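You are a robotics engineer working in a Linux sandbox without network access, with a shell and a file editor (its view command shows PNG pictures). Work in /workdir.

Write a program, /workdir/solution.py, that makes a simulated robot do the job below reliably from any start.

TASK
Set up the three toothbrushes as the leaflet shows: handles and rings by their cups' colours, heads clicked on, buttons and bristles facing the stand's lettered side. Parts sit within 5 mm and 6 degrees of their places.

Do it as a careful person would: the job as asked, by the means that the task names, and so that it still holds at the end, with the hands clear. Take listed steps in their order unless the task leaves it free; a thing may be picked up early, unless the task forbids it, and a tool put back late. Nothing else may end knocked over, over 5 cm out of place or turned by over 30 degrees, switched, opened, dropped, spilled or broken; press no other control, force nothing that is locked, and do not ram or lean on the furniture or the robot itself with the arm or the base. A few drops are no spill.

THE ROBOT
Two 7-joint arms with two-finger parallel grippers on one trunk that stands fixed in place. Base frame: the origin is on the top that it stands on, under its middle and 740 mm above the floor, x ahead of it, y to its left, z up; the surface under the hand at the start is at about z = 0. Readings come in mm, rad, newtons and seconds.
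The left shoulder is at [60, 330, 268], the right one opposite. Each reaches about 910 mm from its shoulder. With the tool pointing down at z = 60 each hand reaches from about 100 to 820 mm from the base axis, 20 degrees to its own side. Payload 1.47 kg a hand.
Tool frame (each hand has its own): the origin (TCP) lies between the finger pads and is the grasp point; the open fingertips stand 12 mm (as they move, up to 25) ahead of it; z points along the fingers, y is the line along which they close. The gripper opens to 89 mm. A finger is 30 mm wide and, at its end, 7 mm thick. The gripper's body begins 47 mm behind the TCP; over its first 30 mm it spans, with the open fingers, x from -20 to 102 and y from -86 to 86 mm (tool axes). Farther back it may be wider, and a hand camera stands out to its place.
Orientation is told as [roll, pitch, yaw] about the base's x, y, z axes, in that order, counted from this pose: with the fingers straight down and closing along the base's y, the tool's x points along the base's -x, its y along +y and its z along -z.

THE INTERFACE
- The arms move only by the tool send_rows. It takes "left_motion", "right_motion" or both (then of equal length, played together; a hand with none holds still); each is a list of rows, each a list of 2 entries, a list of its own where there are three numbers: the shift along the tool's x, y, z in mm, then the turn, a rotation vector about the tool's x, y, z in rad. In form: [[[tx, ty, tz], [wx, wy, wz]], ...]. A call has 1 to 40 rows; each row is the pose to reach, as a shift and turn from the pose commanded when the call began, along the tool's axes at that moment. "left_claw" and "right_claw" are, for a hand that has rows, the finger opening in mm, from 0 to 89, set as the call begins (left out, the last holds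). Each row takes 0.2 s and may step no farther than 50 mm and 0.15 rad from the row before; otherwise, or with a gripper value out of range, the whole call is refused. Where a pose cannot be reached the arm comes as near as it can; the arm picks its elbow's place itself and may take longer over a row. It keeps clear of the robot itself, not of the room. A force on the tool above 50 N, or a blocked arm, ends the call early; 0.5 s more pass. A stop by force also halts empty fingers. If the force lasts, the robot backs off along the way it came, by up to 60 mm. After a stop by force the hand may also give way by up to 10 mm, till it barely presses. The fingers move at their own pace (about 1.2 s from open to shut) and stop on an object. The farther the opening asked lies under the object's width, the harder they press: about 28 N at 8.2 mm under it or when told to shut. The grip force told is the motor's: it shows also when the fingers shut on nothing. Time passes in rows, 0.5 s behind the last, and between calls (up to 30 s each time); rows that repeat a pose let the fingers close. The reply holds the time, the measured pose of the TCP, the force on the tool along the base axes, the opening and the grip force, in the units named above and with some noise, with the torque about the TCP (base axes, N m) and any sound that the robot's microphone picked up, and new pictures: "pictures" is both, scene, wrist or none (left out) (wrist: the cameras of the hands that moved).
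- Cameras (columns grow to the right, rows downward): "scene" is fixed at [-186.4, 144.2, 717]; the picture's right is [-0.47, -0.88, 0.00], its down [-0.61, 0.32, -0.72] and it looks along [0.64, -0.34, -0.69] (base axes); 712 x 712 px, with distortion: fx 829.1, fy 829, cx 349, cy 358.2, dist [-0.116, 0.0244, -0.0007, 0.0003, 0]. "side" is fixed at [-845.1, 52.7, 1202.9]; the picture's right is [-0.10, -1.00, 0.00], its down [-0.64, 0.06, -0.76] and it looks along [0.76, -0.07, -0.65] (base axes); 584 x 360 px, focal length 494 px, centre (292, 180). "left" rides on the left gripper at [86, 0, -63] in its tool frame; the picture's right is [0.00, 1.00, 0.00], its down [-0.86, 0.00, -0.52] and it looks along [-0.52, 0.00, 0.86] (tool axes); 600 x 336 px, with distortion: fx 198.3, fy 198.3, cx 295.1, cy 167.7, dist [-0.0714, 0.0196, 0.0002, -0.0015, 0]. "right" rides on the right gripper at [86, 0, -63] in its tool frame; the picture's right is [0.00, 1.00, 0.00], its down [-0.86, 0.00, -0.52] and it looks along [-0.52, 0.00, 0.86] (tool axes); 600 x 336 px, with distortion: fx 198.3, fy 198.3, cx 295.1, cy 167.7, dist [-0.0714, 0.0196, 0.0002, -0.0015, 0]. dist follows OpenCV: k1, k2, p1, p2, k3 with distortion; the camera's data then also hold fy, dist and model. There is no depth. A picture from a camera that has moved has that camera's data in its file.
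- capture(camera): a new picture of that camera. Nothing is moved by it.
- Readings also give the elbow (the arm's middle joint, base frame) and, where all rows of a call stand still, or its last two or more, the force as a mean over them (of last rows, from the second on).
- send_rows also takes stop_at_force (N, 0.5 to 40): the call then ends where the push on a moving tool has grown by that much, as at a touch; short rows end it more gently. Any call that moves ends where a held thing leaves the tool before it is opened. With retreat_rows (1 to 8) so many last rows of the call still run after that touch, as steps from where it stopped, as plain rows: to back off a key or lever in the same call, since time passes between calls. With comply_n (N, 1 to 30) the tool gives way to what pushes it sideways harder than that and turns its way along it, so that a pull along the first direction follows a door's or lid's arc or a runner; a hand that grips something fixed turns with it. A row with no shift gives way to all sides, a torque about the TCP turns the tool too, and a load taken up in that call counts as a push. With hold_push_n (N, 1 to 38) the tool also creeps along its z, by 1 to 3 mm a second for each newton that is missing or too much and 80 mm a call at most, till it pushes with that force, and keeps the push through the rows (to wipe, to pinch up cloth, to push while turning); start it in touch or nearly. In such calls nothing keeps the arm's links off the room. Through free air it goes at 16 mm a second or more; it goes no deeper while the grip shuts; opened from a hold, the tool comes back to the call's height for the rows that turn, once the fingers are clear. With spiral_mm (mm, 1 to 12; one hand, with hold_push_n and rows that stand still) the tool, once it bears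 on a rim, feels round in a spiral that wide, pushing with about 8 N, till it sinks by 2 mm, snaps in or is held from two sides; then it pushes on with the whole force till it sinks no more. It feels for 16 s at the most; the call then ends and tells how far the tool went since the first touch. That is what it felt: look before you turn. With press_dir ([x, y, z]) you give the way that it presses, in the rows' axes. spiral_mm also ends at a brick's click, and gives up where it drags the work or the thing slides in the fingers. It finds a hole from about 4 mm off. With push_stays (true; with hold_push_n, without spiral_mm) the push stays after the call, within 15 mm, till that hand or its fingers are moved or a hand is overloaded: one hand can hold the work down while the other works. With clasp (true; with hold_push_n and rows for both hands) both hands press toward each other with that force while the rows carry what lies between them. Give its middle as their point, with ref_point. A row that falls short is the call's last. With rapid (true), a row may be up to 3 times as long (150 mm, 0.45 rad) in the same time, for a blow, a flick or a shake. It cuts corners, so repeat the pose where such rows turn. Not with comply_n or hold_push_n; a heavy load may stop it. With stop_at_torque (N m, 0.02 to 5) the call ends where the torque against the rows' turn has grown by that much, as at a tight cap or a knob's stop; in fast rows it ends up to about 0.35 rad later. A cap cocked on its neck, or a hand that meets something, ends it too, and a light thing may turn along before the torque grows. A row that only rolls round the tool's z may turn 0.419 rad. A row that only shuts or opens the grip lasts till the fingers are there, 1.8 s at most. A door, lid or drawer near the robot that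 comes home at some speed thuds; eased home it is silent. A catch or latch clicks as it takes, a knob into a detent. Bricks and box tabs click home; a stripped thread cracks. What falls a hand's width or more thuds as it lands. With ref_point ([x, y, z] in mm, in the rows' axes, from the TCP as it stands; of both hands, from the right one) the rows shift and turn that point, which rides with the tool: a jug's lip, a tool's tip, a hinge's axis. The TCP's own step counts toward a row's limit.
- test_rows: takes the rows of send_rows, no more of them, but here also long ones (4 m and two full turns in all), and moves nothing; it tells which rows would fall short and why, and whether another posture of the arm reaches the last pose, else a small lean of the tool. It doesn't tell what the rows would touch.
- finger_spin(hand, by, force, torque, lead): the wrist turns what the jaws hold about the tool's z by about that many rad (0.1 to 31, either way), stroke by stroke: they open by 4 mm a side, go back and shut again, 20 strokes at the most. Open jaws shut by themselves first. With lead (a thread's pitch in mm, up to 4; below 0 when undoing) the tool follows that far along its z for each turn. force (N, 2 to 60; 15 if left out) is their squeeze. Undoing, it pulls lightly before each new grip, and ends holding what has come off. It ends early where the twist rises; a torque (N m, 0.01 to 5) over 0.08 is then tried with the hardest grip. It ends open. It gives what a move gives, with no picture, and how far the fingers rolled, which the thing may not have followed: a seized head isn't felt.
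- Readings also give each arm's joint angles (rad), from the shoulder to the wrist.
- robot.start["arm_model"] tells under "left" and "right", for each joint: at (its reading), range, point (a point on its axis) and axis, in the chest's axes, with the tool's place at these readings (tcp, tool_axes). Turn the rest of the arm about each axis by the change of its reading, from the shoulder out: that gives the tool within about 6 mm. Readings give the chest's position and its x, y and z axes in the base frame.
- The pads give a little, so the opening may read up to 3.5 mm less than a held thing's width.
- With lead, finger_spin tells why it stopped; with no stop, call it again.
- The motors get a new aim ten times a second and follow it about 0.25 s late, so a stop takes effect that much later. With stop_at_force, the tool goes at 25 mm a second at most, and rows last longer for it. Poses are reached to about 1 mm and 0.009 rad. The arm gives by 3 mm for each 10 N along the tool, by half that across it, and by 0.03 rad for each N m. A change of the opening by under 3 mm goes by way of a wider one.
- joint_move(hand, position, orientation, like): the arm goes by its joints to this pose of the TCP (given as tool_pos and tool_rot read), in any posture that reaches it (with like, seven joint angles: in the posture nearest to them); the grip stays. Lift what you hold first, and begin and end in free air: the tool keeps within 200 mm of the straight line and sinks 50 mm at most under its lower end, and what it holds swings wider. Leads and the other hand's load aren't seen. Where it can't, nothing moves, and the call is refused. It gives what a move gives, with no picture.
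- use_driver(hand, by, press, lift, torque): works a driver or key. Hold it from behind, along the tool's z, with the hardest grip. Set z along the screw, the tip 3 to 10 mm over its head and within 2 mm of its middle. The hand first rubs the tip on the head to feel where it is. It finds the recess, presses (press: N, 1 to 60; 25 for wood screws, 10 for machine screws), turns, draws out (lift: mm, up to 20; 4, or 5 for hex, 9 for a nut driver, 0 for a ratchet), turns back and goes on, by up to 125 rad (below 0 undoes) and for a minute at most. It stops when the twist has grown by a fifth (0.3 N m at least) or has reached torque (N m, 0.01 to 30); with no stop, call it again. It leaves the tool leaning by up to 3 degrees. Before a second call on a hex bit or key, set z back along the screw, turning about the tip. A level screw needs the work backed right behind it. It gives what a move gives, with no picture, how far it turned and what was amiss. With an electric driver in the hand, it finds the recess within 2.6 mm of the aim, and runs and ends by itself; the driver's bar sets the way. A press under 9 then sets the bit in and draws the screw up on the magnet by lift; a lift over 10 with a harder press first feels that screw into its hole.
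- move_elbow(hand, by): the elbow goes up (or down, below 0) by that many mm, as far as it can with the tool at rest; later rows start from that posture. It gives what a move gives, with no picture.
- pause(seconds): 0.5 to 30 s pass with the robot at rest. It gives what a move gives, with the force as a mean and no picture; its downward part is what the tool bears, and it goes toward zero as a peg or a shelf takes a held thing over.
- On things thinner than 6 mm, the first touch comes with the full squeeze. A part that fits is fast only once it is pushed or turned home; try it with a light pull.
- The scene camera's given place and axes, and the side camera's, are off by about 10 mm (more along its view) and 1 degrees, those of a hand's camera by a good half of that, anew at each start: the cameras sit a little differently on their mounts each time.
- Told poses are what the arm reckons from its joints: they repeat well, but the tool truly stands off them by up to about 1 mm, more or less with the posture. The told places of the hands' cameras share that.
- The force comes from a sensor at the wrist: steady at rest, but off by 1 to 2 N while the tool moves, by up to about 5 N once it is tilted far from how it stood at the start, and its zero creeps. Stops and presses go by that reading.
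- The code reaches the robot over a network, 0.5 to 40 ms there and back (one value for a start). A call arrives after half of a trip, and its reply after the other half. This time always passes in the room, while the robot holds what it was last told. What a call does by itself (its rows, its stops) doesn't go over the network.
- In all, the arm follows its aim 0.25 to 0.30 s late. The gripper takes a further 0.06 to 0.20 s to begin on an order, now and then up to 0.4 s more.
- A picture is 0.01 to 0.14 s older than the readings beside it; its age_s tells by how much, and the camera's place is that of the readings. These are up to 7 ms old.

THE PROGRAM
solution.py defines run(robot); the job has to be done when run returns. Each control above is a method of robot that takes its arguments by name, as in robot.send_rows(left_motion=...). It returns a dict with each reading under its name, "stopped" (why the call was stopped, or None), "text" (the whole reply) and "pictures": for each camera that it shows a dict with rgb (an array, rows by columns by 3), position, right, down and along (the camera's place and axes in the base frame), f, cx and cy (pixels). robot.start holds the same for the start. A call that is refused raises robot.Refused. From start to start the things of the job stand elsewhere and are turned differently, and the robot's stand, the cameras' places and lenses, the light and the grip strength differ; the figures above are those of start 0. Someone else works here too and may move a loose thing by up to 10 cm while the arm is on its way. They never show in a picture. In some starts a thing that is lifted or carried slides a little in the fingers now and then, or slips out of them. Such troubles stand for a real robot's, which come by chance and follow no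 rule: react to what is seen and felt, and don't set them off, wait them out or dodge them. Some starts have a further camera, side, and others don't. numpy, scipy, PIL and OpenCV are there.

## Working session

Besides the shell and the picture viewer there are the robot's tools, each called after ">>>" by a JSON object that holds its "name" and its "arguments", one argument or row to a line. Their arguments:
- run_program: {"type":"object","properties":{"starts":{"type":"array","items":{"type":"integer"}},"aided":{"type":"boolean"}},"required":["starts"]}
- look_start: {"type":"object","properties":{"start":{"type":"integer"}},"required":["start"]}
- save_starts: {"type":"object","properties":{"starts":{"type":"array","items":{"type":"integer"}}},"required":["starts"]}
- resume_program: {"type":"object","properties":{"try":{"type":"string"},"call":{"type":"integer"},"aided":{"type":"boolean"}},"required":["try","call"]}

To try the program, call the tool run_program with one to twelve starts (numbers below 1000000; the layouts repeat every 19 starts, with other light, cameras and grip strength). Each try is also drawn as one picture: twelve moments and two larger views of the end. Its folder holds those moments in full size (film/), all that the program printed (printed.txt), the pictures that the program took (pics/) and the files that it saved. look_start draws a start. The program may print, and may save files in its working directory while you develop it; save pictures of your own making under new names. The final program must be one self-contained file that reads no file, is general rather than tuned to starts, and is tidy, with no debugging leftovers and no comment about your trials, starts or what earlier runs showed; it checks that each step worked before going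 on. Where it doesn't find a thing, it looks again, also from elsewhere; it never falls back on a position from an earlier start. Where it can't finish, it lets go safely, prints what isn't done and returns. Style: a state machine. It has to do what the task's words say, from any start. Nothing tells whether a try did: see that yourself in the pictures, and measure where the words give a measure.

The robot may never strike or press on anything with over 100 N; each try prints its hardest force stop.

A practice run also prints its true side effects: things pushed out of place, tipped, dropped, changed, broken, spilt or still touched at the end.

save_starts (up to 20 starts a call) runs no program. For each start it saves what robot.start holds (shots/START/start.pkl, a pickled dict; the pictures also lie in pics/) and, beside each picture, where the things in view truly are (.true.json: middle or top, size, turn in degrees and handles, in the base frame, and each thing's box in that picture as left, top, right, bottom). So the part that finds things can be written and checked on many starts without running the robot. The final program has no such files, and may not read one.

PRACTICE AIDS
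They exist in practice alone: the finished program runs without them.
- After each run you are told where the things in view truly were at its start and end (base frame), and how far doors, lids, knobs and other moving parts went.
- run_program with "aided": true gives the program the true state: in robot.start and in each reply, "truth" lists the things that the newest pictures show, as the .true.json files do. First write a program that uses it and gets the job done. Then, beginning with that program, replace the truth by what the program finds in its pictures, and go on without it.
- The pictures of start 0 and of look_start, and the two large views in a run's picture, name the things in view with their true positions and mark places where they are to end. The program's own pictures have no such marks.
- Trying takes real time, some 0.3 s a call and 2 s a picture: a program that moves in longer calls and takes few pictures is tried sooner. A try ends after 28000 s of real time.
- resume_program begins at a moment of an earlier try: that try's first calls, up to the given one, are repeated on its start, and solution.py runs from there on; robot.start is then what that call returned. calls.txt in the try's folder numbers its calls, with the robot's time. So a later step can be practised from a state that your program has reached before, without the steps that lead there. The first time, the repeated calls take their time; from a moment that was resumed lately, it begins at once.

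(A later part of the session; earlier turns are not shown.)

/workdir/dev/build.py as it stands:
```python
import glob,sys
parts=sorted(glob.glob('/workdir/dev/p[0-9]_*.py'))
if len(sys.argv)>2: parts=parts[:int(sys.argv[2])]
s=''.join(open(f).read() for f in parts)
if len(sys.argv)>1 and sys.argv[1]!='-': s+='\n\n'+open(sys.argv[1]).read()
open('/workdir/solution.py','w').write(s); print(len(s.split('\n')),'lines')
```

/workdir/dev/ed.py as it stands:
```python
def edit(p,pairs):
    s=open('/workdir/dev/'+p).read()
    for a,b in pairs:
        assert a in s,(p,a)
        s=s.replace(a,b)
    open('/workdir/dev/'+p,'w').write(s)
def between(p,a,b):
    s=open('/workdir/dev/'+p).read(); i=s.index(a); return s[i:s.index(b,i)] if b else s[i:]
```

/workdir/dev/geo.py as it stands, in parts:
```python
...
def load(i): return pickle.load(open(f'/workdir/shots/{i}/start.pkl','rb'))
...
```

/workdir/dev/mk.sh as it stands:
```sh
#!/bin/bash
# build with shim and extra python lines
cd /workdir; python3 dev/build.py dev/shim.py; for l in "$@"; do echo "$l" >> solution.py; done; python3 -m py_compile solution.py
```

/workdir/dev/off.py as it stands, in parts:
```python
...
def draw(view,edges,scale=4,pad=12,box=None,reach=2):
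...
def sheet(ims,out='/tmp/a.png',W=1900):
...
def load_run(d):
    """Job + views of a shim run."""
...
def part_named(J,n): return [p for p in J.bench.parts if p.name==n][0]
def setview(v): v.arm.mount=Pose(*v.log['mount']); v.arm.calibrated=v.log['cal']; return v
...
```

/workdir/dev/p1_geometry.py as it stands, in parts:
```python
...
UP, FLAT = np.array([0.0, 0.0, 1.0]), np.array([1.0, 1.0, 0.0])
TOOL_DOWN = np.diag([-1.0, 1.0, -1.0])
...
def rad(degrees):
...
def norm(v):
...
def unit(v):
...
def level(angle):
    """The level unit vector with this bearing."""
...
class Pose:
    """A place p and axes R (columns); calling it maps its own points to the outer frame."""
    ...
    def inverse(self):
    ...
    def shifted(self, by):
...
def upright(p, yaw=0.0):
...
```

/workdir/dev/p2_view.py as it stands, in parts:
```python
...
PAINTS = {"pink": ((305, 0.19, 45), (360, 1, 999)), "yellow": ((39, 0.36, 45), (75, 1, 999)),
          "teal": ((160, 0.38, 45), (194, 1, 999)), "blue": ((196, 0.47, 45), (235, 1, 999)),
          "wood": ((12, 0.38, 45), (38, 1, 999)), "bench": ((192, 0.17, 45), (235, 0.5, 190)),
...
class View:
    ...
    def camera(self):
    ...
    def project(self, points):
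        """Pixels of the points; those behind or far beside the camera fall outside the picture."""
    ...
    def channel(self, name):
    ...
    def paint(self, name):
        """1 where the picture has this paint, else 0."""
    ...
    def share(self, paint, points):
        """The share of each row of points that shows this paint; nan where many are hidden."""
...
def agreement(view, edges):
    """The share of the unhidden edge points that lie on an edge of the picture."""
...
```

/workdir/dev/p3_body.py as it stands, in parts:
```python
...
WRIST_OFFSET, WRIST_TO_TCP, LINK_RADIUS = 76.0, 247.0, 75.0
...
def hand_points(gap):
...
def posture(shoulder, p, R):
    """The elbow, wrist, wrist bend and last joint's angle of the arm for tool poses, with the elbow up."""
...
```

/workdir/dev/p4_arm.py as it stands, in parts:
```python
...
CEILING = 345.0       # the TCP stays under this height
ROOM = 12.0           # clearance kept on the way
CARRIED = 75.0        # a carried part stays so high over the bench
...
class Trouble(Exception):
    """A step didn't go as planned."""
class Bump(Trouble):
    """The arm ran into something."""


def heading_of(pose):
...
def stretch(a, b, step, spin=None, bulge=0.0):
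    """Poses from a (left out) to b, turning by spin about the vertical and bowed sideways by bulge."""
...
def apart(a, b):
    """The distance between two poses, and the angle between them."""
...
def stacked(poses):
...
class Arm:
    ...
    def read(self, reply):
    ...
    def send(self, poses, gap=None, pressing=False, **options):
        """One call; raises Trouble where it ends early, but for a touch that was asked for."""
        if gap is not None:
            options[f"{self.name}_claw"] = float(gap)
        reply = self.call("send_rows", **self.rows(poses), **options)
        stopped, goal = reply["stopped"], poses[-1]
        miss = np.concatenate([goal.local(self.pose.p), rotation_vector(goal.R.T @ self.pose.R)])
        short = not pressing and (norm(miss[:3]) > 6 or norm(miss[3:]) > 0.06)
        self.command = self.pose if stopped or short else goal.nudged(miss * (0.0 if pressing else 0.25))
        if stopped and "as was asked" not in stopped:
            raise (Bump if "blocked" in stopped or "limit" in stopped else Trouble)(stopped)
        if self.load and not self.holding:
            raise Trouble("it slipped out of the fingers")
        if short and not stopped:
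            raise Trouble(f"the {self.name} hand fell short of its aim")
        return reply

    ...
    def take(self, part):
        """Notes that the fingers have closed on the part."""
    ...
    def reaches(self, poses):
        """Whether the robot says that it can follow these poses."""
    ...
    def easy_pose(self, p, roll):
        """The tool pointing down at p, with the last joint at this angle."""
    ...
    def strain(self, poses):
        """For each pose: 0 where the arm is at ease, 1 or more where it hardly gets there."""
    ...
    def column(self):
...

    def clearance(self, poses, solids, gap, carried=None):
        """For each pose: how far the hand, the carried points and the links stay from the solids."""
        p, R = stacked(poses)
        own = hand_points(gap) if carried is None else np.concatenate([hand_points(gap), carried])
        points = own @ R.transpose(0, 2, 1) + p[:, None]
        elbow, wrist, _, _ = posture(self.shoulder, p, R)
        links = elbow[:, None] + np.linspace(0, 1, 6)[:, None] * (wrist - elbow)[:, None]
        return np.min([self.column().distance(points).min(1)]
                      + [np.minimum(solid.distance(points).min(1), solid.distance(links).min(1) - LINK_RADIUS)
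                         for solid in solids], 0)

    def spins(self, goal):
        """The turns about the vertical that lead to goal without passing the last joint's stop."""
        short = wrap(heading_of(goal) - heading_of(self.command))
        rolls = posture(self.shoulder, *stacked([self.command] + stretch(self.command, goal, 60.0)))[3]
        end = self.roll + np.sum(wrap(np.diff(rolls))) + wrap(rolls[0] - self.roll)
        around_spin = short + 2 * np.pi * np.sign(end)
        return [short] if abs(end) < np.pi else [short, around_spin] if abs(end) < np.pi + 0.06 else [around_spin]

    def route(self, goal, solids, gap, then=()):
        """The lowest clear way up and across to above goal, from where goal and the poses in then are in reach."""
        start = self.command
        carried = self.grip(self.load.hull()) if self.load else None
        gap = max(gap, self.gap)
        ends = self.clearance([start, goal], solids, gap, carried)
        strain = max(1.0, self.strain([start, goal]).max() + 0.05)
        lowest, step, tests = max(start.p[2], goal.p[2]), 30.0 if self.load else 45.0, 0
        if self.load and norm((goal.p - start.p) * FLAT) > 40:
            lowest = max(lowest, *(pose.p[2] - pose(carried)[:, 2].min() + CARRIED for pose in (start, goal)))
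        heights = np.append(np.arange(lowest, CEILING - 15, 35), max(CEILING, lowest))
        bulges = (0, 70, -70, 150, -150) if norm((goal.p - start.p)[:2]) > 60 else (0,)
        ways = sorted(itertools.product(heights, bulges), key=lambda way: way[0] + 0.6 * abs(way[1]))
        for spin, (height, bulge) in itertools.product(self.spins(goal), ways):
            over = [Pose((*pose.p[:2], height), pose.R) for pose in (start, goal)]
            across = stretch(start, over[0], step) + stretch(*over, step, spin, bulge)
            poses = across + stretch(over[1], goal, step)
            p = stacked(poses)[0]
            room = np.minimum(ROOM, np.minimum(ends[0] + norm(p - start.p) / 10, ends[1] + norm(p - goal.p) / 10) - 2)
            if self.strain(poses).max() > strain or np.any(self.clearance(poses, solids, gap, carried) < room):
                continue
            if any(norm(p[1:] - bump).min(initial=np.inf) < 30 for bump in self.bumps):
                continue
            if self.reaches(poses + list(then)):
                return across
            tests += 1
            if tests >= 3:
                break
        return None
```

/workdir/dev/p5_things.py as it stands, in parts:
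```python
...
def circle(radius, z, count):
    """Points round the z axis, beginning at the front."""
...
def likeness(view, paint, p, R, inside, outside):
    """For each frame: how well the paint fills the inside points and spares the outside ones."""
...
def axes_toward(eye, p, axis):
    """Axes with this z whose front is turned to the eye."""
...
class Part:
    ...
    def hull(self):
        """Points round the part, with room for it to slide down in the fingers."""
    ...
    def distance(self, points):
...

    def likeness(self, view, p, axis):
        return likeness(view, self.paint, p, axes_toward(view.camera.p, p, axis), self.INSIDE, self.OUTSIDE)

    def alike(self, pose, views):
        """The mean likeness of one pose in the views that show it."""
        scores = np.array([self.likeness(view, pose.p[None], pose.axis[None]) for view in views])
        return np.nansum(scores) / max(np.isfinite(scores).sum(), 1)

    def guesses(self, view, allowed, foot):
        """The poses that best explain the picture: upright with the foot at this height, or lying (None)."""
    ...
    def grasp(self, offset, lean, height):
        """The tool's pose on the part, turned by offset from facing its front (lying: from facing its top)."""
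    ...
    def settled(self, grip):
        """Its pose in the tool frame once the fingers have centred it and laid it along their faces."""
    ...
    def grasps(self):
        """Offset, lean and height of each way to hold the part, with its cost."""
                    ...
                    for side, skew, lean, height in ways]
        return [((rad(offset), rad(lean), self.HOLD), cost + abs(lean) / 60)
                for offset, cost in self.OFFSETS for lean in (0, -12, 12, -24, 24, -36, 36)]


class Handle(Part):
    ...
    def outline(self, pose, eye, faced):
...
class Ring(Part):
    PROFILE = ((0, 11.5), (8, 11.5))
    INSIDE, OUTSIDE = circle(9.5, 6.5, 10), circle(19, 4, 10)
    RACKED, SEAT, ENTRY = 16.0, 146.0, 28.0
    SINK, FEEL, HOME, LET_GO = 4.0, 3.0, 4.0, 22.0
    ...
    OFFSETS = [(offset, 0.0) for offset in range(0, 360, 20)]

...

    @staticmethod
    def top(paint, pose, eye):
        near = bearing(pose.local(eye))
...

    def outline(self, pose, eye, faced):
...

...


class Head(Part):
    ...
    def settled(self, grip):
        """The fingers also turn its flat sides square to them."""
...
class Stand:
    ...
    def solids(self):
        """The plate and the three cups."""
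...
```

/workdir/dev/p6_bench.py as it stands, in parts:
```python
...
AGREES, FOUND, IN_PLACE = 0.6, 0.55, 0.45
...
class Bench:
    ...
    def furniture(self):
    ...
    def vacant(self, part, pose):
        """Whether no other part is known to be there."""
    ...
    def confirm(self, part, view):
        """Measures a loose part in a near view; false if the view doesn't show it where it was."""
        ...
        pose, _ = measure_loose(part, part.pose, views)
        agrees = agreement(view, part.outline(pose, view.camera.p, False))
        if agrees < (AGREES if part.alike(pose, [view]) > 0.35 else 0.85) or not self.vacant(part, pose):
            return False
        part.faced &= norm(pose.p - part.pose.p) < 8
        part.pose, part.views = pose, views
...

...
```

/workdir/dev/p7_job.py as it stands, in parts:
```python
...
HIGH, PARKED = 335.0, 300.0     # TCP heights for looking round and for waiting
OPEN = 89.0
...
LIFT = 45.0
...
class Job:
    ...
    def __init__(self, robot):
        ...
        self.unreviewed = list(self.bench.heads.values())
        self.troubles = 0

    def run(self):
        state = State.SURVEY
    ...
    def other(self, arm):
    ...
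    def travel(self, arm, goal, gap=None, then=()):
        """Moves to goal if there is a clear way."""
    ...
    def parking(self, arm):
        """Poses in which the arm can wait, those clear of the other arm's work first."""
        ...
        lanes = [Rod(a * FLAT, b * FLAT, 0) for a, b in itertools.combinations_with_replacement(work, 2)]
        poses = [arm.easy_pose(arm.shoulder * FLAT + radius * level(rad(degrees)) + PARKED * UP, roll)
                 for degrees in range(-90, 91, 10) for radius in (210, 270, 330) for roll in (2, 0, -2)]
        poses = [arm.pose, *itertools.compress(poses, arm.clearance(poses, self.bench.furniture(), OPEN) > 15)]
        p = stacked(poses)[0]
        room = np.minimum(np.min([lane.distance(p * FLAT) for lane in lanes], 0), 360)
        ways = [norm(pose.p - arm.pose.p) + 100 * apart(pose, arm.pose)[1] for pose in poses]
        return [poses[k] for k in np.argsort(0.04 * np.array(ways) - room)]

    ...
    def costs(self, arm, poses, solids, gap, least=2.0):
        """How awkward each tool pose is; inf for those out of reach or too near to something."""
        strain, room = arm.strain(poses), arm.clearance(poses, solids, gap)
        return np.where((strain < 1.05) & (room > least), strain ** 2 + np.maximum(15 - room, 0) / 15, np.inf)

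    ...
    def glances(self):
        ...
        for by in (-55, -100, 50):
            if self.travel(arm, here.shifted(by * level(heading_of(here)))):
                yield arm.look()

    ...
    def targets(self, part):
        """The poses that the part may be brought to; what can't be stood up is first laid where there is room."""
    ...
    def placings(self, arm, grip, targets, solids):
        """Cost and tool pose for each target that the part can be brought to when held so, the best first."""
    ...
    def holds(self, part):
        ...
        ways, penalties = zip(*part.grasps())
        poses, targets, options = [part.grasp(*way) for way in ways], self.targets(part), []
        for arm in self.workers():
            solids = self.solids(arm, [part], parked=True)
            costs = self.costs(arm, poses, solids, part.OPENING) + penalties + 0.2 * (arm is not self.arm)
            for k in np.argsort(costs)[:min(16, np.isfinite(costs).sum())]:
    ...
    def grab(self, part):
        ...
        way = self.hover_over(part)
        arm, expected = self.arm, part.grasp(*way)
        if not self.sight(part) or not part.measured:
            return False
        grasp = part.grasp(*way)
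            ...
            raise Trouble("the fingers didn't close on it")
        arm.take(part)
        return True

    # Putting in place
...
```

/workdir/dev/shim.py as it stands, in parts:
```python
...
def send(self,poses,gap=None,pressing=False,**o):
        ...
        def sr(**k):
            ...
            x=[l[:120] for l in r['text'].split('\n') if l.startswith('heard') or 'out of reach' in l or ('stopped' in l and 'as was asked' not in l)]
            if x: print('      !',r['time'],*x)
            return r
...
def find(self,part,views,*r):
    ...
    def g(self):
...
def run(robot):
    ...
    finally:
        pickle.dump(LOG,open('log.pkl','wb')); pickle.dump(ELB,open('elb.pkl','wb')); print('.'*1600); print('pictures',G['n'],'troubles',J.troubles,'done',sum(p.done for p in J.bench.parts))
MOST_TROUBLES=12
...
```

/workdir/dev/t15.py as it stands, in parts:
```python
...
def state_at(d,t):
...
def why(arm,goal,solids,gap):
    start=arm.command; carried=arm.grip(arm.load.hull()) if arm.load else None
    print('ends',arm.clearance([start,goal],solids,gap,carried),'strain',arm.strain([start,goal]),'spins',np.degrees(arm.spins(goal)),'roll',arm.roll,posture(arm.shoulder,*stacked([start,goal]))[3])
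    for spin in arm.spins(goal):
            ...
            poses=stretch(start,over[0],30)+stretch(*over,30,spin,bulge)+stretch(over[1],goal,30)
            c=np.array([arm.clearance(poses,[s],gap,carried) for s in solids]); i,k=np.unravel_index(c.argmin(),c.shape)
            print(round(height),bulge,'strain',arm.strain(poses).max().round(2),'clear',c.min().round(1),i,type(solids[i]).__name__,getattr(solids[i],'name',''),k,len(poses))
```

View /tmp/a.png

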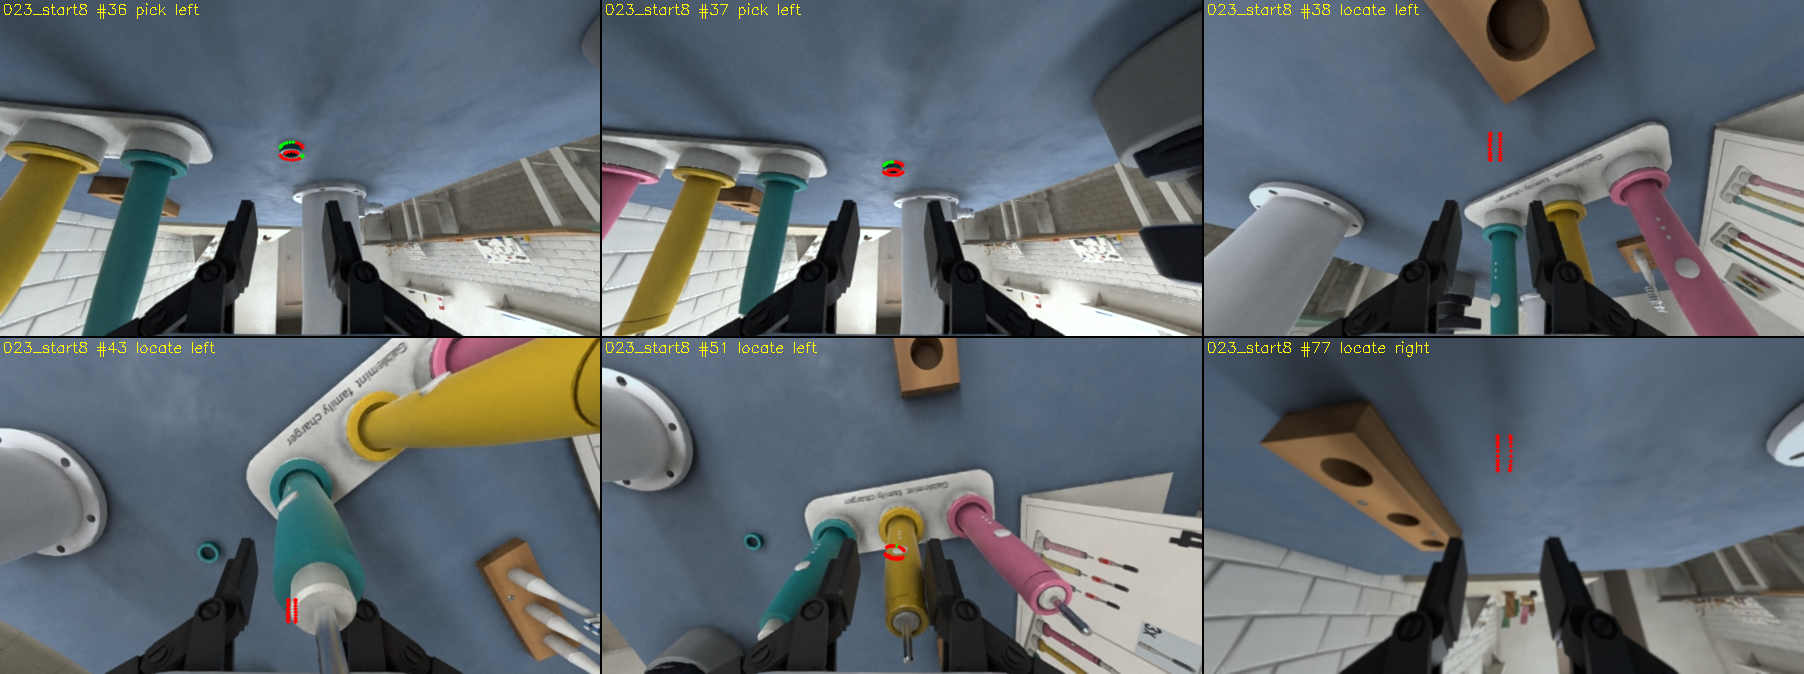

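```bash
cd /workdir && python3 - <<'E'
exec(open('/workdir/dev/t15.py').read())
L=pickle.load(open('runs/023_start8/log.pkl','rb'))
last=None
for k,l in enumerate(L):
    T={t['name']:t for t in (l['truth'] or [])}.get('teal toothbrush handle')
    if T and (T['yaw'],T['tilt'])!=last: last=(T['yaw'],T['tilt']); print(k,l['time'],l['state'],l['part'],T['centre'],last,np.array(l['tool'][0]))
E=pickle.load(open('runs/023_start8/elb.pkl','rb'))
for e in E:
    if 634<e[5]<668:
        R=Rotation.from_euler('xyz',e[2]).as_matrix()@TOOL_DOWN
        print(e[0],e[5],np.array(e[1]),'axis',R[:,2],'elb',np.array(e[3]).round(),np.array(e[4]))
print([e for e in E if e[0]=='left' and e[5]<640][-1])
E
grep -n '!' runs/023_start8/printed.txt | head
```

```text
0 2.9 survey None [395.0, 485.0, 88.0] (-80.0, 0) [384.5 454.9 334.7]
27 258.3 place teal handle [268.0, 179.0, 133.0] (-177.0, 0) [267.9 179.7 179.8]
63 539.0 locate teal ring [276.0, 184.0, 92.0] (178.0, 7) [226.8 178.4  98. ]
64 541.5 locate teal ring [269.0, 179.0, 91.0] (177.0, 0) [159.3  99.1  96.1]
70 582.8 locate teal ring [267.0, 174.0, 92.0] (174.0, 5) [313.9 220.9  96.9]
71 594.7 search teal ring [270.0, 180.0, 91.0] (173.0, 0) [313.7 220.2 259.7]
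78 664.5 locate teal ring [269.0, 181.0, 91.0] (172.0, 0) [295.8 356.2  95.6]
79 682.1 locate teal ring [269.0, 181.0, 91.0] (171.0, 0) [295.3 355.9  95.6]
81 716.9 locate teal ring [269.0, 180.0, 91.0] (170.0, 0) [294.8 355.7  95.5]
82 744.2 locate head for the yellow handle [269.0, 180.0, 91.0] (169.0, 0) [ 394.9 -104.2  133.1]
right 634.4 [ 229.9 -280.5  259.7] axis [-0.  0. -1.] elb [-181. -231.  412.] [-0.32 -1.23  0.35  2.72  0.33  1.63  1.53]
right 636.4 [ 229.8 -280.5  259.7] axis [ 0.  0. -1.] elb [-183. -362.  438.] [ 0.15 -1.14  0.08  2.74  0.07  1.55  1.9 ]
right 637.1 [ 229.8 -280.5  259.7] axis [ 0.  0. -1.] elb [-183. -362.  438.] [ 0.15 -1.14  0.08  2.74  0.07  1.55  1.9 ]
right 641.6 [260.4  16.9 260. ] axis [ 0.03  0.24 -0.97] elb [ -56. -328.  542.] [ 0.26 -0.53  0.64  2.4   0.52  1.03  2.32]
right 644.7 [295.7 355.6 261. ] axis [ 0.05  0.49 -0.87] elb [ 172. -165.  489.] [ 0.85  0.57  0.48  1.42 -0.19  0.7   3.  ]
right 646.4 [295.  356.1  97.2] axis [ 0.06  0.5  -0.86] elb [ 162. -118.  450.] [1.08 0.74 0.17 1.59 0.07 0.31 2.8 ]
right 647.1 [295.5 355.6  97. ] axis [ 0.05  0.5  -0.87] elb [ 163. -118.  450.] [1.08 0.74 0.18 1.59 0.07 0.31 2.8 ]
right 648.8 [293.1 306.  122.8] axis [ 0.06  0.45 -0.89] elb [ 148. -151.  489.] [1.07 0.56 0.15 1.78 0.1  0.35 2.78]
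right 653.4 [294. 306. 123.] axis [ 0.07  0.45 -0.89] elb [ 148. -151.  489.] [1.08 0.56 0.14 1.78 0.1  0.35 2.79]
right 654.8 [290.5 297.5 163.7] axis [ 0.06  0.49 -0.87] elb [ 143. -175.  509.] [1.02 0.46 0.2  1.84 0.14 0.36 2.74]
right 659.4 [290.4 297.5 163.6] axis [ 0.06  0.49 -0.87] elb [ 143. -175.  509.] [1.02 0.46 0.2  1.84 0.14 0.36 2.74]
right 660.8 [290.2 297.3 227.3] axis [ 0.06  0.5  -0.86] elb [ 131. -195.  524.] [1.02 0.36 0.2  1.78 0.14 0.5  2.76]
right 663.8 [295.8 356.4  95.8] axis [ 0.06  0.5  -0.86] elb [ 164. -118.  449.] [1.07 0.74 0.18 1.59 0.05 0.31 2.81]
right 664.5 [295.8 356.2  95.6] axis [ 0.05  0.5  -0.87] elb [ 164. -118.  449.] [1.07 0.74 0.18 1.59 0.05 0.31 2.81]
right 666.3 [295.3 305.7 123. ] axis [ 0.07  0.45 -0.89] elb [ 150. -152.  489.] [1.06 0.56 0.16 1.78 0.08 0.35 2.79]
('left', [159.3, 99.1, 96.1], [0.001, 0.522, -2.283], [-0.9, 339.1, 559.0], [0.754, -0.304, 0.728, 2.719, -0.222, 1.014, 2.435], 541.5)
```

```bash
cd /workdir && cat > /tmp/x.py <<'E'
exec(open('/workdir/dev/t15.py').read())
J,V,v=state_at('runs/023_start8',542)
a=J.arm; print(a.name,a.pose.p); a.gap=42; J.part.pose=None
S=J.solids(a); g=J.parking(a); print([q.p.round() for q in g[:5]])
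why(a,g[0],S,42)
up=[a.pose.shifted(z*UP) for z in range(0,240,30)]
print(a.strain(up)); print(a.clearance(up,S,42))
E
python3 /tmp/x.py
```

```text
left [159.3  99.1  96.1]
[array([165., 512., 300.]), array([234., 537., 300.]), array([ 96., 537., 300.]), array([195., 564., 300.]), array([313., 542., 300.])]
ends [-3.02 17.99] strain [0.33 0.51] spins [10.83] roll -2.435 [-2.61  0.  ]
300 0 strain 1.89 clear -33.6 5 Rod  16 22
300 70 strain 3.5 clear -51.8 0 Block  15 24
300 -70 strain 1.5 clear -1.6 5 Rod  0 24
260 0 strain 1.89 clear -42.8 5 Rod  15 22
260 70 strain 3.5 clear -63.4 5 Rod  14 24
260 -70 strain 1.5 clear -1.7 5 Rod  0 24
300 0 strain 1.89 clear -33.6 5 Rod  16 22
300 70 strain 3.5 clear -51.8 0 Block  15 24
300 -70 strain 1.5 clear -1.6 5 Rod  0 24
345 0 strain 1.89 clear -21.7 5 Rod  18 25
345 70 strain 3.48 clear -22.0 5 Rod  21 27
345 -70 strain 1.5 clear -1.7 5 Rod  0 27
[0.33 0.28 0.24 0.21 0.18 0.15 0.13 0.1 ]
[-3.02 -1.54 -0.06  1.42  2.9   4.39  5.87  7.35]
```

```bash
cd /workdir && grep -E '#3[3-7] ' runs/023_start8/printed.txt | cut -c1-120; cat > /tmp/x.py <<'E'
exec(open('/workdir/dev/t15.py').read())
J,V=load_run('runs/023_start8')
r=part_named(J,'teal ring'); P=upright((151,182,0)); ims=[]
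for k in (35,36,37,43,51):
    v=setview(V[k]); E=r.outline(P,v.camera.p,False); c=v.project(P.p).astype(int)
    box=(c[0]-24,c[1]-18,c[0]+24,c[1]+18)
    ims.append(draw(v,E,scale=7,box=box))
    ch=v.channel('teal')[box[1]:box[3],box[0]:box[2]]; pa=v.paint('teal')[box[1]:box[3],box[0]:box[2]]
    print(k,'elev',np.degrees(np.arcsin(unit(v.camera.p-P.p)[2])).round(),'agree',agreement(v,E),'alike',r.alike(P,[v]),ch.min(),ch.max(), v.hsv[c[1]-2,c[0]], v.hsv[c[1]-15,c[0]])
    ims.append(cv2.resize(np.dstack([np.clip(ch*2.5,0,255),np.clip(ch*2.5,0,255),pa*255]).astype(np.uint8),None,fx=6,fy=7,interpolation=cv2.INTER_NEAREST))
sheet(ims)
E
python3 /tmp/x.py
```

```text
    #33 pink ring GRIPPED a=0.92 d=[ 0.1  0.7 -0.7] err [ 0.5 -0.5 -0.9] tilt 0.1/0
    #33 pink handle IN_CUP+ a=0.96 d=[0. 0. 0.] err [0.6 0.9 0.1] yaw -0.5 tilt 0.6/0
    #34 pink handle IN_CUP+ a=0.74 d=[-0.   0.1  0. ] err [0.2 1.1 0.1] yaw 0.1 tilt 0.6/0
    #35 teal ring STANDING a=0.70 d=[ 0.6  0.7 -0. ] err [-0.7  1.7 -0. ] tilt 0.1/0
    #36 teal ring STANDING a=0.57 d=[-0.6 -5.5 -0. ] err [-1.9 -4.5 -0. ] tilt 0.1/0
    #37 teal ring STANDING a=0.57 d=[ 0.8 -5.7 -0. ] err [-0.5 -4.7 -0. ] tilt 0.1/0
35 elev 39.0 agree 0.36666666666666664 alike 0.61572265625 11.45804 87.11886 [185.08   0.72  46.07] [210.57   0.3   85.5 ]
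36 elev 29.0 agree 0.43333333333333335 alike 0.6068359613418579 12.64493 83.17991 [187.84   0.71  43.97] [213.17   0.28 136.68]
37 elev 23.0 agree 0.8 alike 0.5757812261581421 11.587397 85.50097 [196.3    0.4   73.18] [211.85   0.27 144.  ]
43 elev 54.0 agree 0.9285714285714286 alike 1.0 -2.318205 93.64848 [188.81   0.48  84.28] [211.5    0.28 109.38]
51 elev 47.0 agree 0.6666666666666666 alike 0.9921875 13.339125 95.424866 [183.9    0.5  129.34] [211.89   0.29 119.91]
```

View /tmp/a.png

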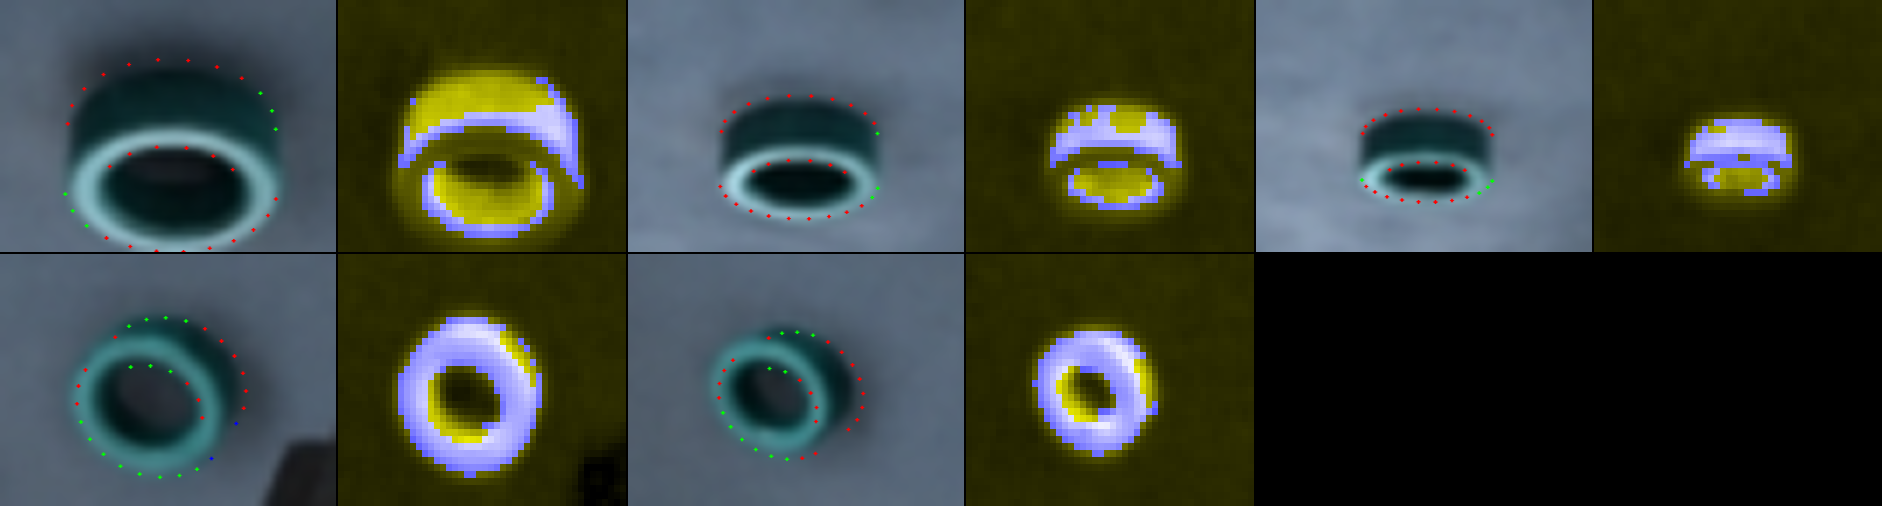

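```bash
cd /workdir && python3 - <<'E'
exec(open('/workdir/dev/ed.py').read())
edit('p2_view.py',[('"teal": ((160, 0.38, 45), (194, 1, 999))','"teal": ((160, 0.25, 28), (195, 1, 999))')])
s=open('dev/p4_arm.py').read()
a=s.index('    def clearance(self'); b=s.index('    def spins(self'); c=s.index('    def route(self')
s=s[:a]+'''    def clearance(self, poses, solids, gap, carried=None):
        """For each solid and pose: how far the hand, the carried points and the links stay from it."""
        p, R = stacked(poses)
        own = hand_points(gap) if carried is None else np.concatenate([hand_points(gap), carried])
        points = own @ R.transpose(0, 2, 1) + p[:, None]
        elbow, wrist, _, _ = posture(self.shoulder, p, R)
        links = elbow[:, None] + np.linspace(0, 1, 6)[:, None] * (wrist - elbow)[:, None]
        return np.array([self.column().distance(points).min(1)]
                        + [np.minimum(solid.distance(points).min(1), solid.distance(links).min(1) - LINK_RADIUS)
                           for solid in solids])

'''+s[b:c]+'''    def ways(self, goal, carried):
        """Ways up and across to above goal, the lowest and straightest first."""
        start, step = self.command, 30.0 if self.load else 45.0
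        lowest, far = max(start.p[2], goal.p[2]), norm((goal.p - start.p) * FLAT) > 40
        if self.load and far:
            lowest = max(lowest, *(pose.p[2] - pose(carried)[:, 2].min() + CARRIED for pose in (start, goal)))
        heights = np.append(np.arange(lowest, CEILING - 15, 35), max(CEILING, lowest))
        shapes = sorted(itertools.product(heights, (0, 70, -70, 150, -150) if far else (0,)),
                        key=lambda shape: shape[0] + 0.6 * abs(shape[1]))
        for stepwise, spin, (height, bulge) in itertools.product((False, True), self.spins(goal), shapes):
            a, b = (Pose((*pose.p[:2], height), pose.R) for pose in (start, goal))
            if not stepwise:
                yield stretch(start, a, step) + stretch(a, b, step, spin, bulge)
                continue
            middle = (a.p + b.p) / 2 + (bulge or 100 * (not far)) * unit(np.cross(UP, b.p - self.shoulder * (not far) - a.p * far))
            turning = Pose(middle, a.R), Pose(middle, b.R)
            yield (stretch(start, a, step) + stretch(a, turning[0], step) + stretch(*turning, step, spin)
                   + stretch(turning[1], b, step))

    def clear_ways(self, goal, solids, gap):
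        """The ways that keep clear of the solids: first those with room to spare, then the tight ones."""
        start, tight = self.command, []
        carried = self.grip(self.load.hull()) if self.load else None
        first, last = self.clearance([start, goal], solids, gap, carried).T[..., None]
        strain = max(1.0, self.strain([start, goal]).max() + 0.05)
        for way in self.ways(goal, carried) if last.min() > 1 else ():
            poses = way + stretch(way[-1], goal, 30.0)
            if self.strain(poses).max() > strain:
                continue
            p, room = stacked(poses)[0], self.clearance(poses, solids, gap, carried) + 2
            wanted = np.minimum(first + norm(p - start.p) / 10, last + norm(p - goal.p) / 10)
            if np.all(room > np.minimum(wanted, ROOM)) and all(norm(p - bump).min() > 30 for bump in self.bumps):
                yield way
            elif np.all(room > np.minimum(np.minimum(first, last), ROOM / 2)):
                tight.append(way)
        yield from tight

    def route(self, goal, solids, gap, then=()):
        """A clear way to above goal, from where goal and the poses in then are in reach."""
        ways = itertools.islice(self.clear_ways(goal, solids, max(gap, self.gap)), 3)
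        return next((way for way in ways if self.reaches(way + stretch(way[-1], goal, 30.0) + list(then))), None)
'''
# simpler stepwise ways
s=s.replace('''            if not stepwise:
                yield stretch(start, a, step) + stretch(a, b, step, spin, bulge)
                continue
            middle = (a.p + b.p) / 2 + (bulge or 100 * (not far)) * unit(np.cross(UP, b.p - self.shoulder * (not far) - a.p * far))
            turning = Pose(middle, a.R), Pose(middle, b.R)
            yield (stretch(start, a, step) + stretch(a, turning[0], step) + stretch(*turning, step, spin)
                   + stretch(turning[1], b, step))
''','''            if stepwise:    # the hand turns on the spot, halfway along
                middle = (a.p + b.p) / 2 + bulge * unit(np.cross(UP, b.p - a.p))
                before, after = Pose(middle, a.R), Pose(middle, b.R)
                across = stretch(a, before, step) + stretch(before, after, step, spin) + stretch(after, b, step)
            else:
                across = stretch(a, b, step, spin, bulge)
            yield stretch(start, a, step) + across
''')
s=s.replace('''            raise Trouble(f"the {self.name} hand fell short of its aim")''','''            raise Bump(f"the {self.name} hand fell short of its aim")''')
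s=s.replace('"""The arm ran into something."""','"""The arm ran into something, or didn\'t get where it was sent."""')
open('dev/p4_arm.py','w').write(s)
edit('p7_job.py',[
("""        poses = [arm.easy_pose(arm.shoulder * FLAT + radius * level(rad(degrees)) + PARKED * UP, roll)
                 for degrees in range(-90, 91, 10) for radius in (210, 270, 330) for roll in (2, 0, -2)]
        poses = [arm.pose, *itertools.compress(poses, arm.clearance(poses, self.bench.furniture(), OPEN) > 15)]
        p = stacked(poses)[0]
        room = np.minimum(np.min([lane.distance(p * FLAT) for lane in lanes], 0), 360)
""","""        poses = [arm.easy_pose(arm.shoulder * FLAT + radius * level(rad(degrees)) + PARKED * UP, roll)
                 for degrees in range(-140, 141, 10) for radius in (210, 270, 330) for roll in (2, 0, -2)]
        poses = [arm.pose, *itertools.compress(poses, arm.clearance(poses, self.bench.furniture(), OPEN).min(0) > 15)]
        hands = np.array([pose(((0, 0, 0), (60, 0, 0))) for pose in poses]) * FLAT
        room = np.minimum(np.min([lane.distance(hands).min(1) for lane in lanes], 0), 340)
"""),
("strain, room = arm.strain(poses), arm.clearance(poses, solids, gap)","strain, room = arm.strain(poses), arm.clearance(poses, solids, gap).min(0)"),
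("""            if self.travel(arm, here.shifted(by * level(heading_of(here)))):
""","""            pose = here.shifted(by * level(heading_of(here)))
            if np.isfinite(self.costs(arm, [pose], self.solids(arm), arm.gap, ROOM)[0]) and self.travel(arm, pose):
"""),
("""        self.troubles = 0

""","""        self.failed_grasps = []
        self.troubles = 0

"""),
("""        poses, targets, options = [part.grasp(*way) for way in ways], self.targets(part), []
""","""        poses, targets, options = [part.grasp(*way) for way in ways], self.targets(part), []
        for failed in self.failed_grasps:
            penalties += np.array([np.dot(apart(pose, failed), (1, 50)) < 25 for pose in poses], float)
"""),
("""        arm, expected = self.arm, part.grasp(*way)
""","""        arm, expected = self.arm, part.grasp(*way)
        self.failed_grasps.append(expected)
"""),
("""        arm.take(part)
        return True
""","""        self.failed_grasps.pop()
        arm.take(part)
        return True
"""),
])
edit('p5_things.py',[
("    INSIDE, OUTSIDE = circle(9.5, 6.5, 10), circle(19, 4, 10)\n","    INSIDE, OUTSIDE = circle(9.5, 6.5, 10), circle(18, 0, 14)\n"),
("""    @staticmethod
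    def top(paint""",'''    def likeness(self, view, p, axis):
        """From any side it is a small patch with other paint all round."""
        eye, middle = view.camera.p, (p + 4 * axis)[:, None]
        body = self.INSIDE @ axes_toward(eye, p, axis).transpose(0, 2, 1) + p[:, None]
        halo = self.OUTSIDE @ axes_toward(view.camera((100, 0, 0)), p, unit(p - eye)).transpose(0, 2, 1) + middle
        return view.share(self.paint, body) - 1.6 * view.share(self.paint, halo)

    @staticmethod
    def top(paint'''),
("cost + abs(lean) / 60)","cost + abs(lean) / 60 + max(lean, 0) / 90)"),
])
E
grep -n "penalties" dev/p7_job.py; cat dev/t12.py | head -30; grep -n "\.clearance(" dev/p*.py dev/shim.py
```

```text
189:        ways, penalties = zip(*part.grasps())
192:            penalties += np.array([np.dot(apart(pose, failed), (1, 50)) < 25 for pose in poses], float)
195:            costs = self.costs(arm, poses, solids, part.OPENING) + penalties + 0.2 * (arm is not self.arm)
# re-run find offline on calibrate views (all parts) and on search views
exec(open('/workdir/dev/off.py').read().replace("os.path.dirname(__file__)","'/workdir/dev'"))
import time
REC=[]; _ml=measure_loose
def measure_loose(part,guess,views):
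    p,a=_ml(part,guess,views); REC.append((p,a,part.alike(p,views),len(views))); return p,a
def err(part,pose,T):
    kind=type(part).__name__.lower(); T=[t for t in T if kind in t['name'] and (kind=='head' or part.colour in t['name'])]
    return min([norm(part.middle(pose)-t['centre']) for t in T],default=999)
for d in sys.argv[1:]:
    J,V=load_run(d); b=J.bench; i=int(d.split('start')[-1]); S=[v for v in V if v.log['state'] in ('survey','calibrate')]
    for a in J.arms: setview([v for v in V if v.arm is a][-1])
    nxt=V[len(S)]
    for a in J.arms: a.calibrated=True
    b.map_room(S,24); b.stand.pose=Pose(*nxt.log['stand'][:2]); b.stand.order=nxt.log['stand'][2]
    out=[]; t=time.time()
    for p in b.parts:
        REC.clear(); ok=b.find(p,S,[False]); T=truth(i)
        out.append((f"{err(p,p.pose,T):.0f}" if ok else 'NONE')+'('+' '.join(f"{'T' if err(p,q,T)<10 else 'f'}{a:.2f}" for q,a,l,n in REC)+')')
    print(d[5:],*out,f"{time.time()-t:.0f}s")
dev/p4_arm.py:226:        first, last = self.clearance([start, goal], solids, gap, carried).T[..., None]
dev/p4_arm.py:232:            p, room = stacked(poses)[0], self.clearance(poses, solids, gap, carried) + 2
dev/p7_job.py:94:        poses = [arm.pose, *itertools.compress(poses, arm.clearance(poses, self.bench.furniture(), OPEN).min(0) > 15)]
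dev/p7_job.py:109:        strain, room = arm.strain(poses), arm.clearance(poses, solids, gap).min(0)
```

```bash
cd /workdir && python3 - <<'E'
exec(open('/workdir/dev/ed.py').read())
edit('p7_job.py',[("""            penalties += np.array([np.dot(apart(pose, failed), (1, 50)) < 25 for pose in poses], float)
""","""            penalties = np.add(penalties, [np.dot(apart(pose, failed), (1, 50)) < 25 for pose in poses])
""")])
E
sed -i 's/arm.clearance(\[start,goal\],solids,gap,carried)/arm.clearance([start,goal],solids,gap,carried).min(0)/; s/np.array(\[arm.clearance(poses,\[s\],gap,carried) for s in solids\])/arm.clearance(poses,solids,gap,carried)[1:]/' dev/t15.py
(python3 dev/t12.py runs/023_start{5,6,8,9,10,11} > /tmp/o1 2>&1 &) ; cat > /tmp/x.py <<'E'
exec(open('/workdir/dev/t15.py').read())
import time
J,V,v=state_at('runs/023_start8',542)
a=J.arm; a.gap=42; J.part.pose=None; t=time.time()
S=J.solids(a); g=J.parking(a); print([q.p.round() for q in g[:5]],time.time()-t)
print([bool(a.route(q,S,42)) for q in g[:6]],time.time()-t)
r=J.part; b=J.bench
for ks in ([35,36,37],[38,39,40],[41,42,43],[44,45,46],[47,48,49],[50,51,52],[53,54,55],[59,60,61],[65,66,67],[68,69,70],[74,75,76]):
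    r.pose=None; vs=[setview(V[k]) for k in ks]; ok=b.find(r,vs); print(ks,ok and (r.middle(r.pose),r.lying), end='; ')
for k in (35,36,37):
    r.pose=upright((150,183,0)); r.views=[]; print(k,b.confirm(r,V[k]),r.pose.p,r.alike(r.pose,[V[k]]))
J,V,v=state_at('runs/023_start5',131)
a=J.arm; p=J.part; o=J.other(a); print('park',[q.p.round() for q in J.parking(o)[:4]])
a.grip=p.settled(a.pose.shifted(-LIFT*UP).inverse()@p.pose); a.load=p; p.pose=None; a.gap=25; t=time.time()
S=J.solids(a); pl=J.placings(a,a.grip,J.targets(p),S); w=a.route(pl[0][1].shifted(42*UP),S,25); print(w and stacked(w)[0][::5],time.time()-t)
E
python3 /tmp/x.py; sleep 20; cat /tmp/o1
```

```text
[array([-75., 169., 300.]), array([-101.,  195.,  300.]), array([-114.,  123.,  300.]), array([-147.,  156.,  300.]), array([195., 491., 300.])] 0.04588150978088379
[False, False, False, False, True, True] 1.1526319980621338
[35, 36, 37] (array([150.1 , 183.59,   3.99]), np.False_); [38, 39, 40] False; [41, 42, 43] (array([150.72, 182.96,   4.06]), np.False_); [44, 45, 46] (array([150.68, 182.71,   4.04]), np.False_); [47, 48, 49] (array([149.78, 182.14,   4.01]), np.False_); [50, 51, 52] (array([148.63, 183.18,   4.03]), np.False_); [53, 54, 55] (array([151.86, 182.84,   3.98]), np.False_); [59, 60, 61] (array([149.53, 184.5 ,   3.99]), np.False_); [65, 66, 67] False; [68, 69, 70] (array([149.25, 182.04,   3.98]), np.False_); [74, 75, 76] False; 35 True [150.26 183.71  -0.01] 1.0
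36 False [150. 183.   0.] 0.9957031011581421
37 True [150.51 177.24  -0.02] 0.7294921875
park [array([-12., 527., 300.]), array([-12., 527., 300.]), array([-45., 512., 300.]), array([346., 165., 300.])]
[[174.9   98.8  198.14]
 [186.66  77.62 215.67]
 [201.36  51.14 215.67]
 [216.06  24.67 215.67]
 [230.76  -1.81 215.67]
 [245.46 -28.28 215.67]
 [260.16 -54.76 215.67]
 [274.86 -81.24 215.67]] 1.2257821559906006
```

```bash
cd /workdir && python3 - <<'E'
exec(open('/workdir/dev/ed.py').read())
edit('p7_job.py',[("""        poses = [arm.easy_pose(arm.shoulder * FLAT + radius * level(rad(degrees)) + PARKED * UP, roll)
                 for degrees in range(-140, 141, 10) for radius in (210, 270, 330) for roll in (2, 0, -2)]
        poses = [arm.pose, *itertools.compress(poses, arm.clearance(poses, self.bench.furniture(), OPEN).min(0) > 15)]
""","""        outward = np.sign(arm.shoulder[1] - self.other(arm).shoulder[1])
        poses = [arm.easy_pose(arm.shoulder * FLAT + radius * level(outward * rad(degrees)) + PARKED * UP, roll)
                 for degrees in range(-70, 131, 10) for radius in (210, 270, 330) for roll in (2, 0, -2)]
        clear = arm.clearance(poses, self.bench.furniture(), OPEN).min(0) > 15
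        poses = [arm.pose, *itertools.compress(poses, clear)]
""")])
edit('p6_bench.py',[("""        agrees = agreement(view, part.outline(pose, view.camera.p, False))
        if agrees < (AGREES if part.alike(pose, [view]) > 0.35 else 0.85) or not self.vacant(part, pose):
            return False
""","""        if part.alike(part.pose, [view]) > max(part.alike(pose, [view]) + 0.1, 0.9):    # a sheen led the fit astray
            pose = part.pose
        agrees, alike = agreement(view, part.outline(pose, view.camera.p, False)), part.alike(pose, [view])
        if not (agrees > 0.85 or alike > 0.9 or agrees > AGREES and alike > 0.35) or not self.vacant(part, pose):
            return False
""")])
E
python3 /tmp/x.py | cut -c1-300 | grep -E '^3[5-7]|park|^\[(array|True|False)'; cat /tmp/o1
```

```text
[array([195., 491., 300.]), array([165., 512., 300.]), array([234., 537., 300.]), array([ 96., 537., 300.]), array([195., 564., 300.])] 0.029633760452270508
[True, True, True, False, True, True] 0.4489400386810303
36 True [150. 183.   0.] 0.9957031011581421
37 True [150. 183.   0.] 0.9417968988418579
park [array([-12., 527., 300.]), array([-12., 527., 300.]), array([-45., 512., 300.]), array([346., 165., 300.])]
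```

```bash
cd /workdir && sleep 45; cat /tmp/o1; grep -v '^\.\.\.\.' runs/023_start13/printed.txt | cut -c1-130 | grep -B8 -A12 "didn't close"
```

```text
    push True [ 0.1 -0.2  1.5] gap 22.4
[362s/603] inspect yellow ring
    #34 yellow handle IN_CUP+ a=0.81 d=[-0.  -0.1  0. ] err [-0.7  3.1  0.1] yaw 0.3 tilt 0.8/0
    seated True right askew [-0.1] False
[366s/609] locate pink ring
[366s/609] pick pink ring
    hover right [180.   0.] 1.0 roll -0.71 unreachable 0
    #35 pink ring STANDING a=0.97 d=[-0.5  1.6  0. ] err [-0.5  0.9  0.1] tilt 0.1/0
pick (pink ring): the fingers didn't close on it
[382s/626] recover pink ring
[390s/634] locate pink ring
[390s/634] pick pink ring
    hover right [180.   0.] 1.0 roll -0.7 unreachable 0
    #36 pink ring STANDING a=0.00 d=[0. 0. 0.] err [52.5 11.9  0.1] tilt 0.1/0
    #37 pink ring STANDING a=0.00 d=[0. 0. 0.] err [52.5 11.9  0.1] tilt 0.1/0
    #38 pink ring STANDING a=0.00 d=[0. 0. 0.] err [52.5 11.9  0.1] tilt 0.1/0
    find [36, 37, 38] [ 434.4 -304.5    4. ] err [-2.6  0.5  0. ] tilt 0.1/0
[396s/645] locate pink ring
[396s/645] pick pink ring
    hover right [120.   0.] 1.0 roll 0.33 unreachable 0
    #39 pink ring STANDING a=1.00 d=[0.9 1.4 0. ] err [-1.7  1.9  0.1] tilt 0.1/0
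```

```bash
cd /workdir && (python3 -u dev/t12.py runs/023_start{5,6,8,9,10,11} > /tmp/o1 2>&1 & python3 -u dev/t12.py runs/023_start{12,13,14,15,16,17} > /tmp/o2 2>&1; wait); cat /tmp/o1 /tmp/o2 | cut -c1-260
```

```text
023_start5 8(T0.85 T1.00 T0.83) 8(T0.76 f0.62 f0.51) 6(T0.62 f0.37) 3(T0.91 f0.48) 1(T0.76) 3(T0.86) 2(T0.97 T0.92 T0.81) 5(T0.92 T0.81 T0.97) 2(T0.81 T0.97 f0.49) 28s
023_start6 4(T0.96 T1.00 T0.95) 9(T0.90 T0.94 f0.78) 3(T0.92 f0.77) 1(T0.94) 0(T0.90) 1(T0.86) 1(T0.97 T0.99 T1.00) 2(T0.97 T1.00 T0.96) 1(T1.00 T0.96 f0.62) 26s
023_start8 1(T0.92 T0.92 T0.82) 2(T0.96) 1(T0.95) 1(T0.91) 2(T0.81) 2(T0.87) 3(T0.91 T0.95 T0.89) 3(T0.91 T0.81 f0.44) 3(T0.81 f0.44 T0.84) 24s
023_start9 2(T0.90 T0.96 T0.96) 3(T0.92 T0.90 T0.95) 3(T0.83 T0.75 T0.92) 3(T0.87) 3(T0.73) 1(T0.80) 2(T0.99 T1.00 T1.00) 1(T0.99 T1.00 T1.00) 1(T0.99 T1.00 T1.00) 24s
023_start10 2(T0.97 T0.76 T0.66) 3(T0.73 T0.99 f0.94) 4(T0.69 f0.48) 2(T0.98) 3(T0.84) 2(T0.83) 1(T0.95 T0.97 T0.89) 2(T0.97 T0.89 T0.97) 4(T0.89 T0.97 T0.98) 21s
023_start11 3(T0.92 f0.89 T0.92) 4(T0.91 T0.84 T0.83) 6(T0.83 T0.63 T0.66) 2(T0.86) 2(T0.88) 2(T0.89) 3(T0.99 T0.81 T0.71) 4(T0.71 T0.76 T0.97) 5(T0.71 T0.97 f0.50) 24s
023_start12 3(T0.93) 4(T0.64 f0.78 f0.83) 5(T0.99 f0.90 f0.65) 4(T0.87) 1(T0.80) 2(T0.71) 4(T0.93 T0.79 T0.76) 4(T0.92 T0.79 T0.76) 3(T0.92 T0.92 f0.58) 30s
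023_start13 2(T0.92 T0.93 f0.79) 1(T0.93 T1.00) 2(T0.85 f0.56) 4(T0.80) 0(T0.89) 1(T0.77) 2(T0.93 T0.98 T0.91) 3(T0.98 T0.91 T0.95) 3(T0.91 T0.95 T0.72) 26s
023_start14 1(T0.90) 1(T0.93 f0.48) 1(T0.94) 1(T0.89) 6(T0.82) 3(T0.80) 2(T0.85 T0.92 T0.92) 3(T0.92 T0.92 T0.62) 3(T0.92 T0.62 T0.75) 23s
023_start15 1(T0.92 T0.86) 0(T0.94 f0.04) 0(T0.99) 2(T0.99) 3(T0.92) 2(T0.78) 3(T0.95 T0.89 T0.94) 2(T0.95 T0.94 T0.93) 1(T0.95 T0.93 T0.81) 22s
023_start16 3(T0.88 f0.80) 0(T0.93 f0.34) 1(T0.97) 2(T0.90) 5(T0.81) 4(T0.91) 2(T0.74 T1.00 T1.00) 5(T0.74 T1.00 T1.00) 3(T0.74 T1.00 T0.86) 27s
023_start17 2(T0.94 T0.99 T1.00) 3(T0.97 f0.43 T1.00) 3(T0.71 f0.58 f0.09) 2(T0.79) 2(T0.87) 2(T0.91) 3(T0.99 T1.00 T0.94) 3(T0.89 T1.00 T0.98) 4(T0.89 T0.99 T0.98) 23s
```

```bash
cd /workdir && python3 - <<'E'
s=open('dev/shim.py').read()
s=s.replace("""print('.'*1600); print('pictures',G['n'],'troubles',J.troubles,'done',sum(p.done for p in J.bench.parts))""",
"""print('.'*2450); print('pictures',G['n'],'troubles',J.troubles,'done',sum(p.done for p in J.bench.parts),'drops',G.get('thud',0))""")
s=s.replace("""            if x: print('      !',r['time'],*x)""","""            if x: print('      !',r['time'],*x); G['thud']=G.get('thud',0)+('thud' in str(x))""")
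open('dev/shim.py','w').write(s)
E
bash dev/mk.sh
```

```text
1840 lines
```

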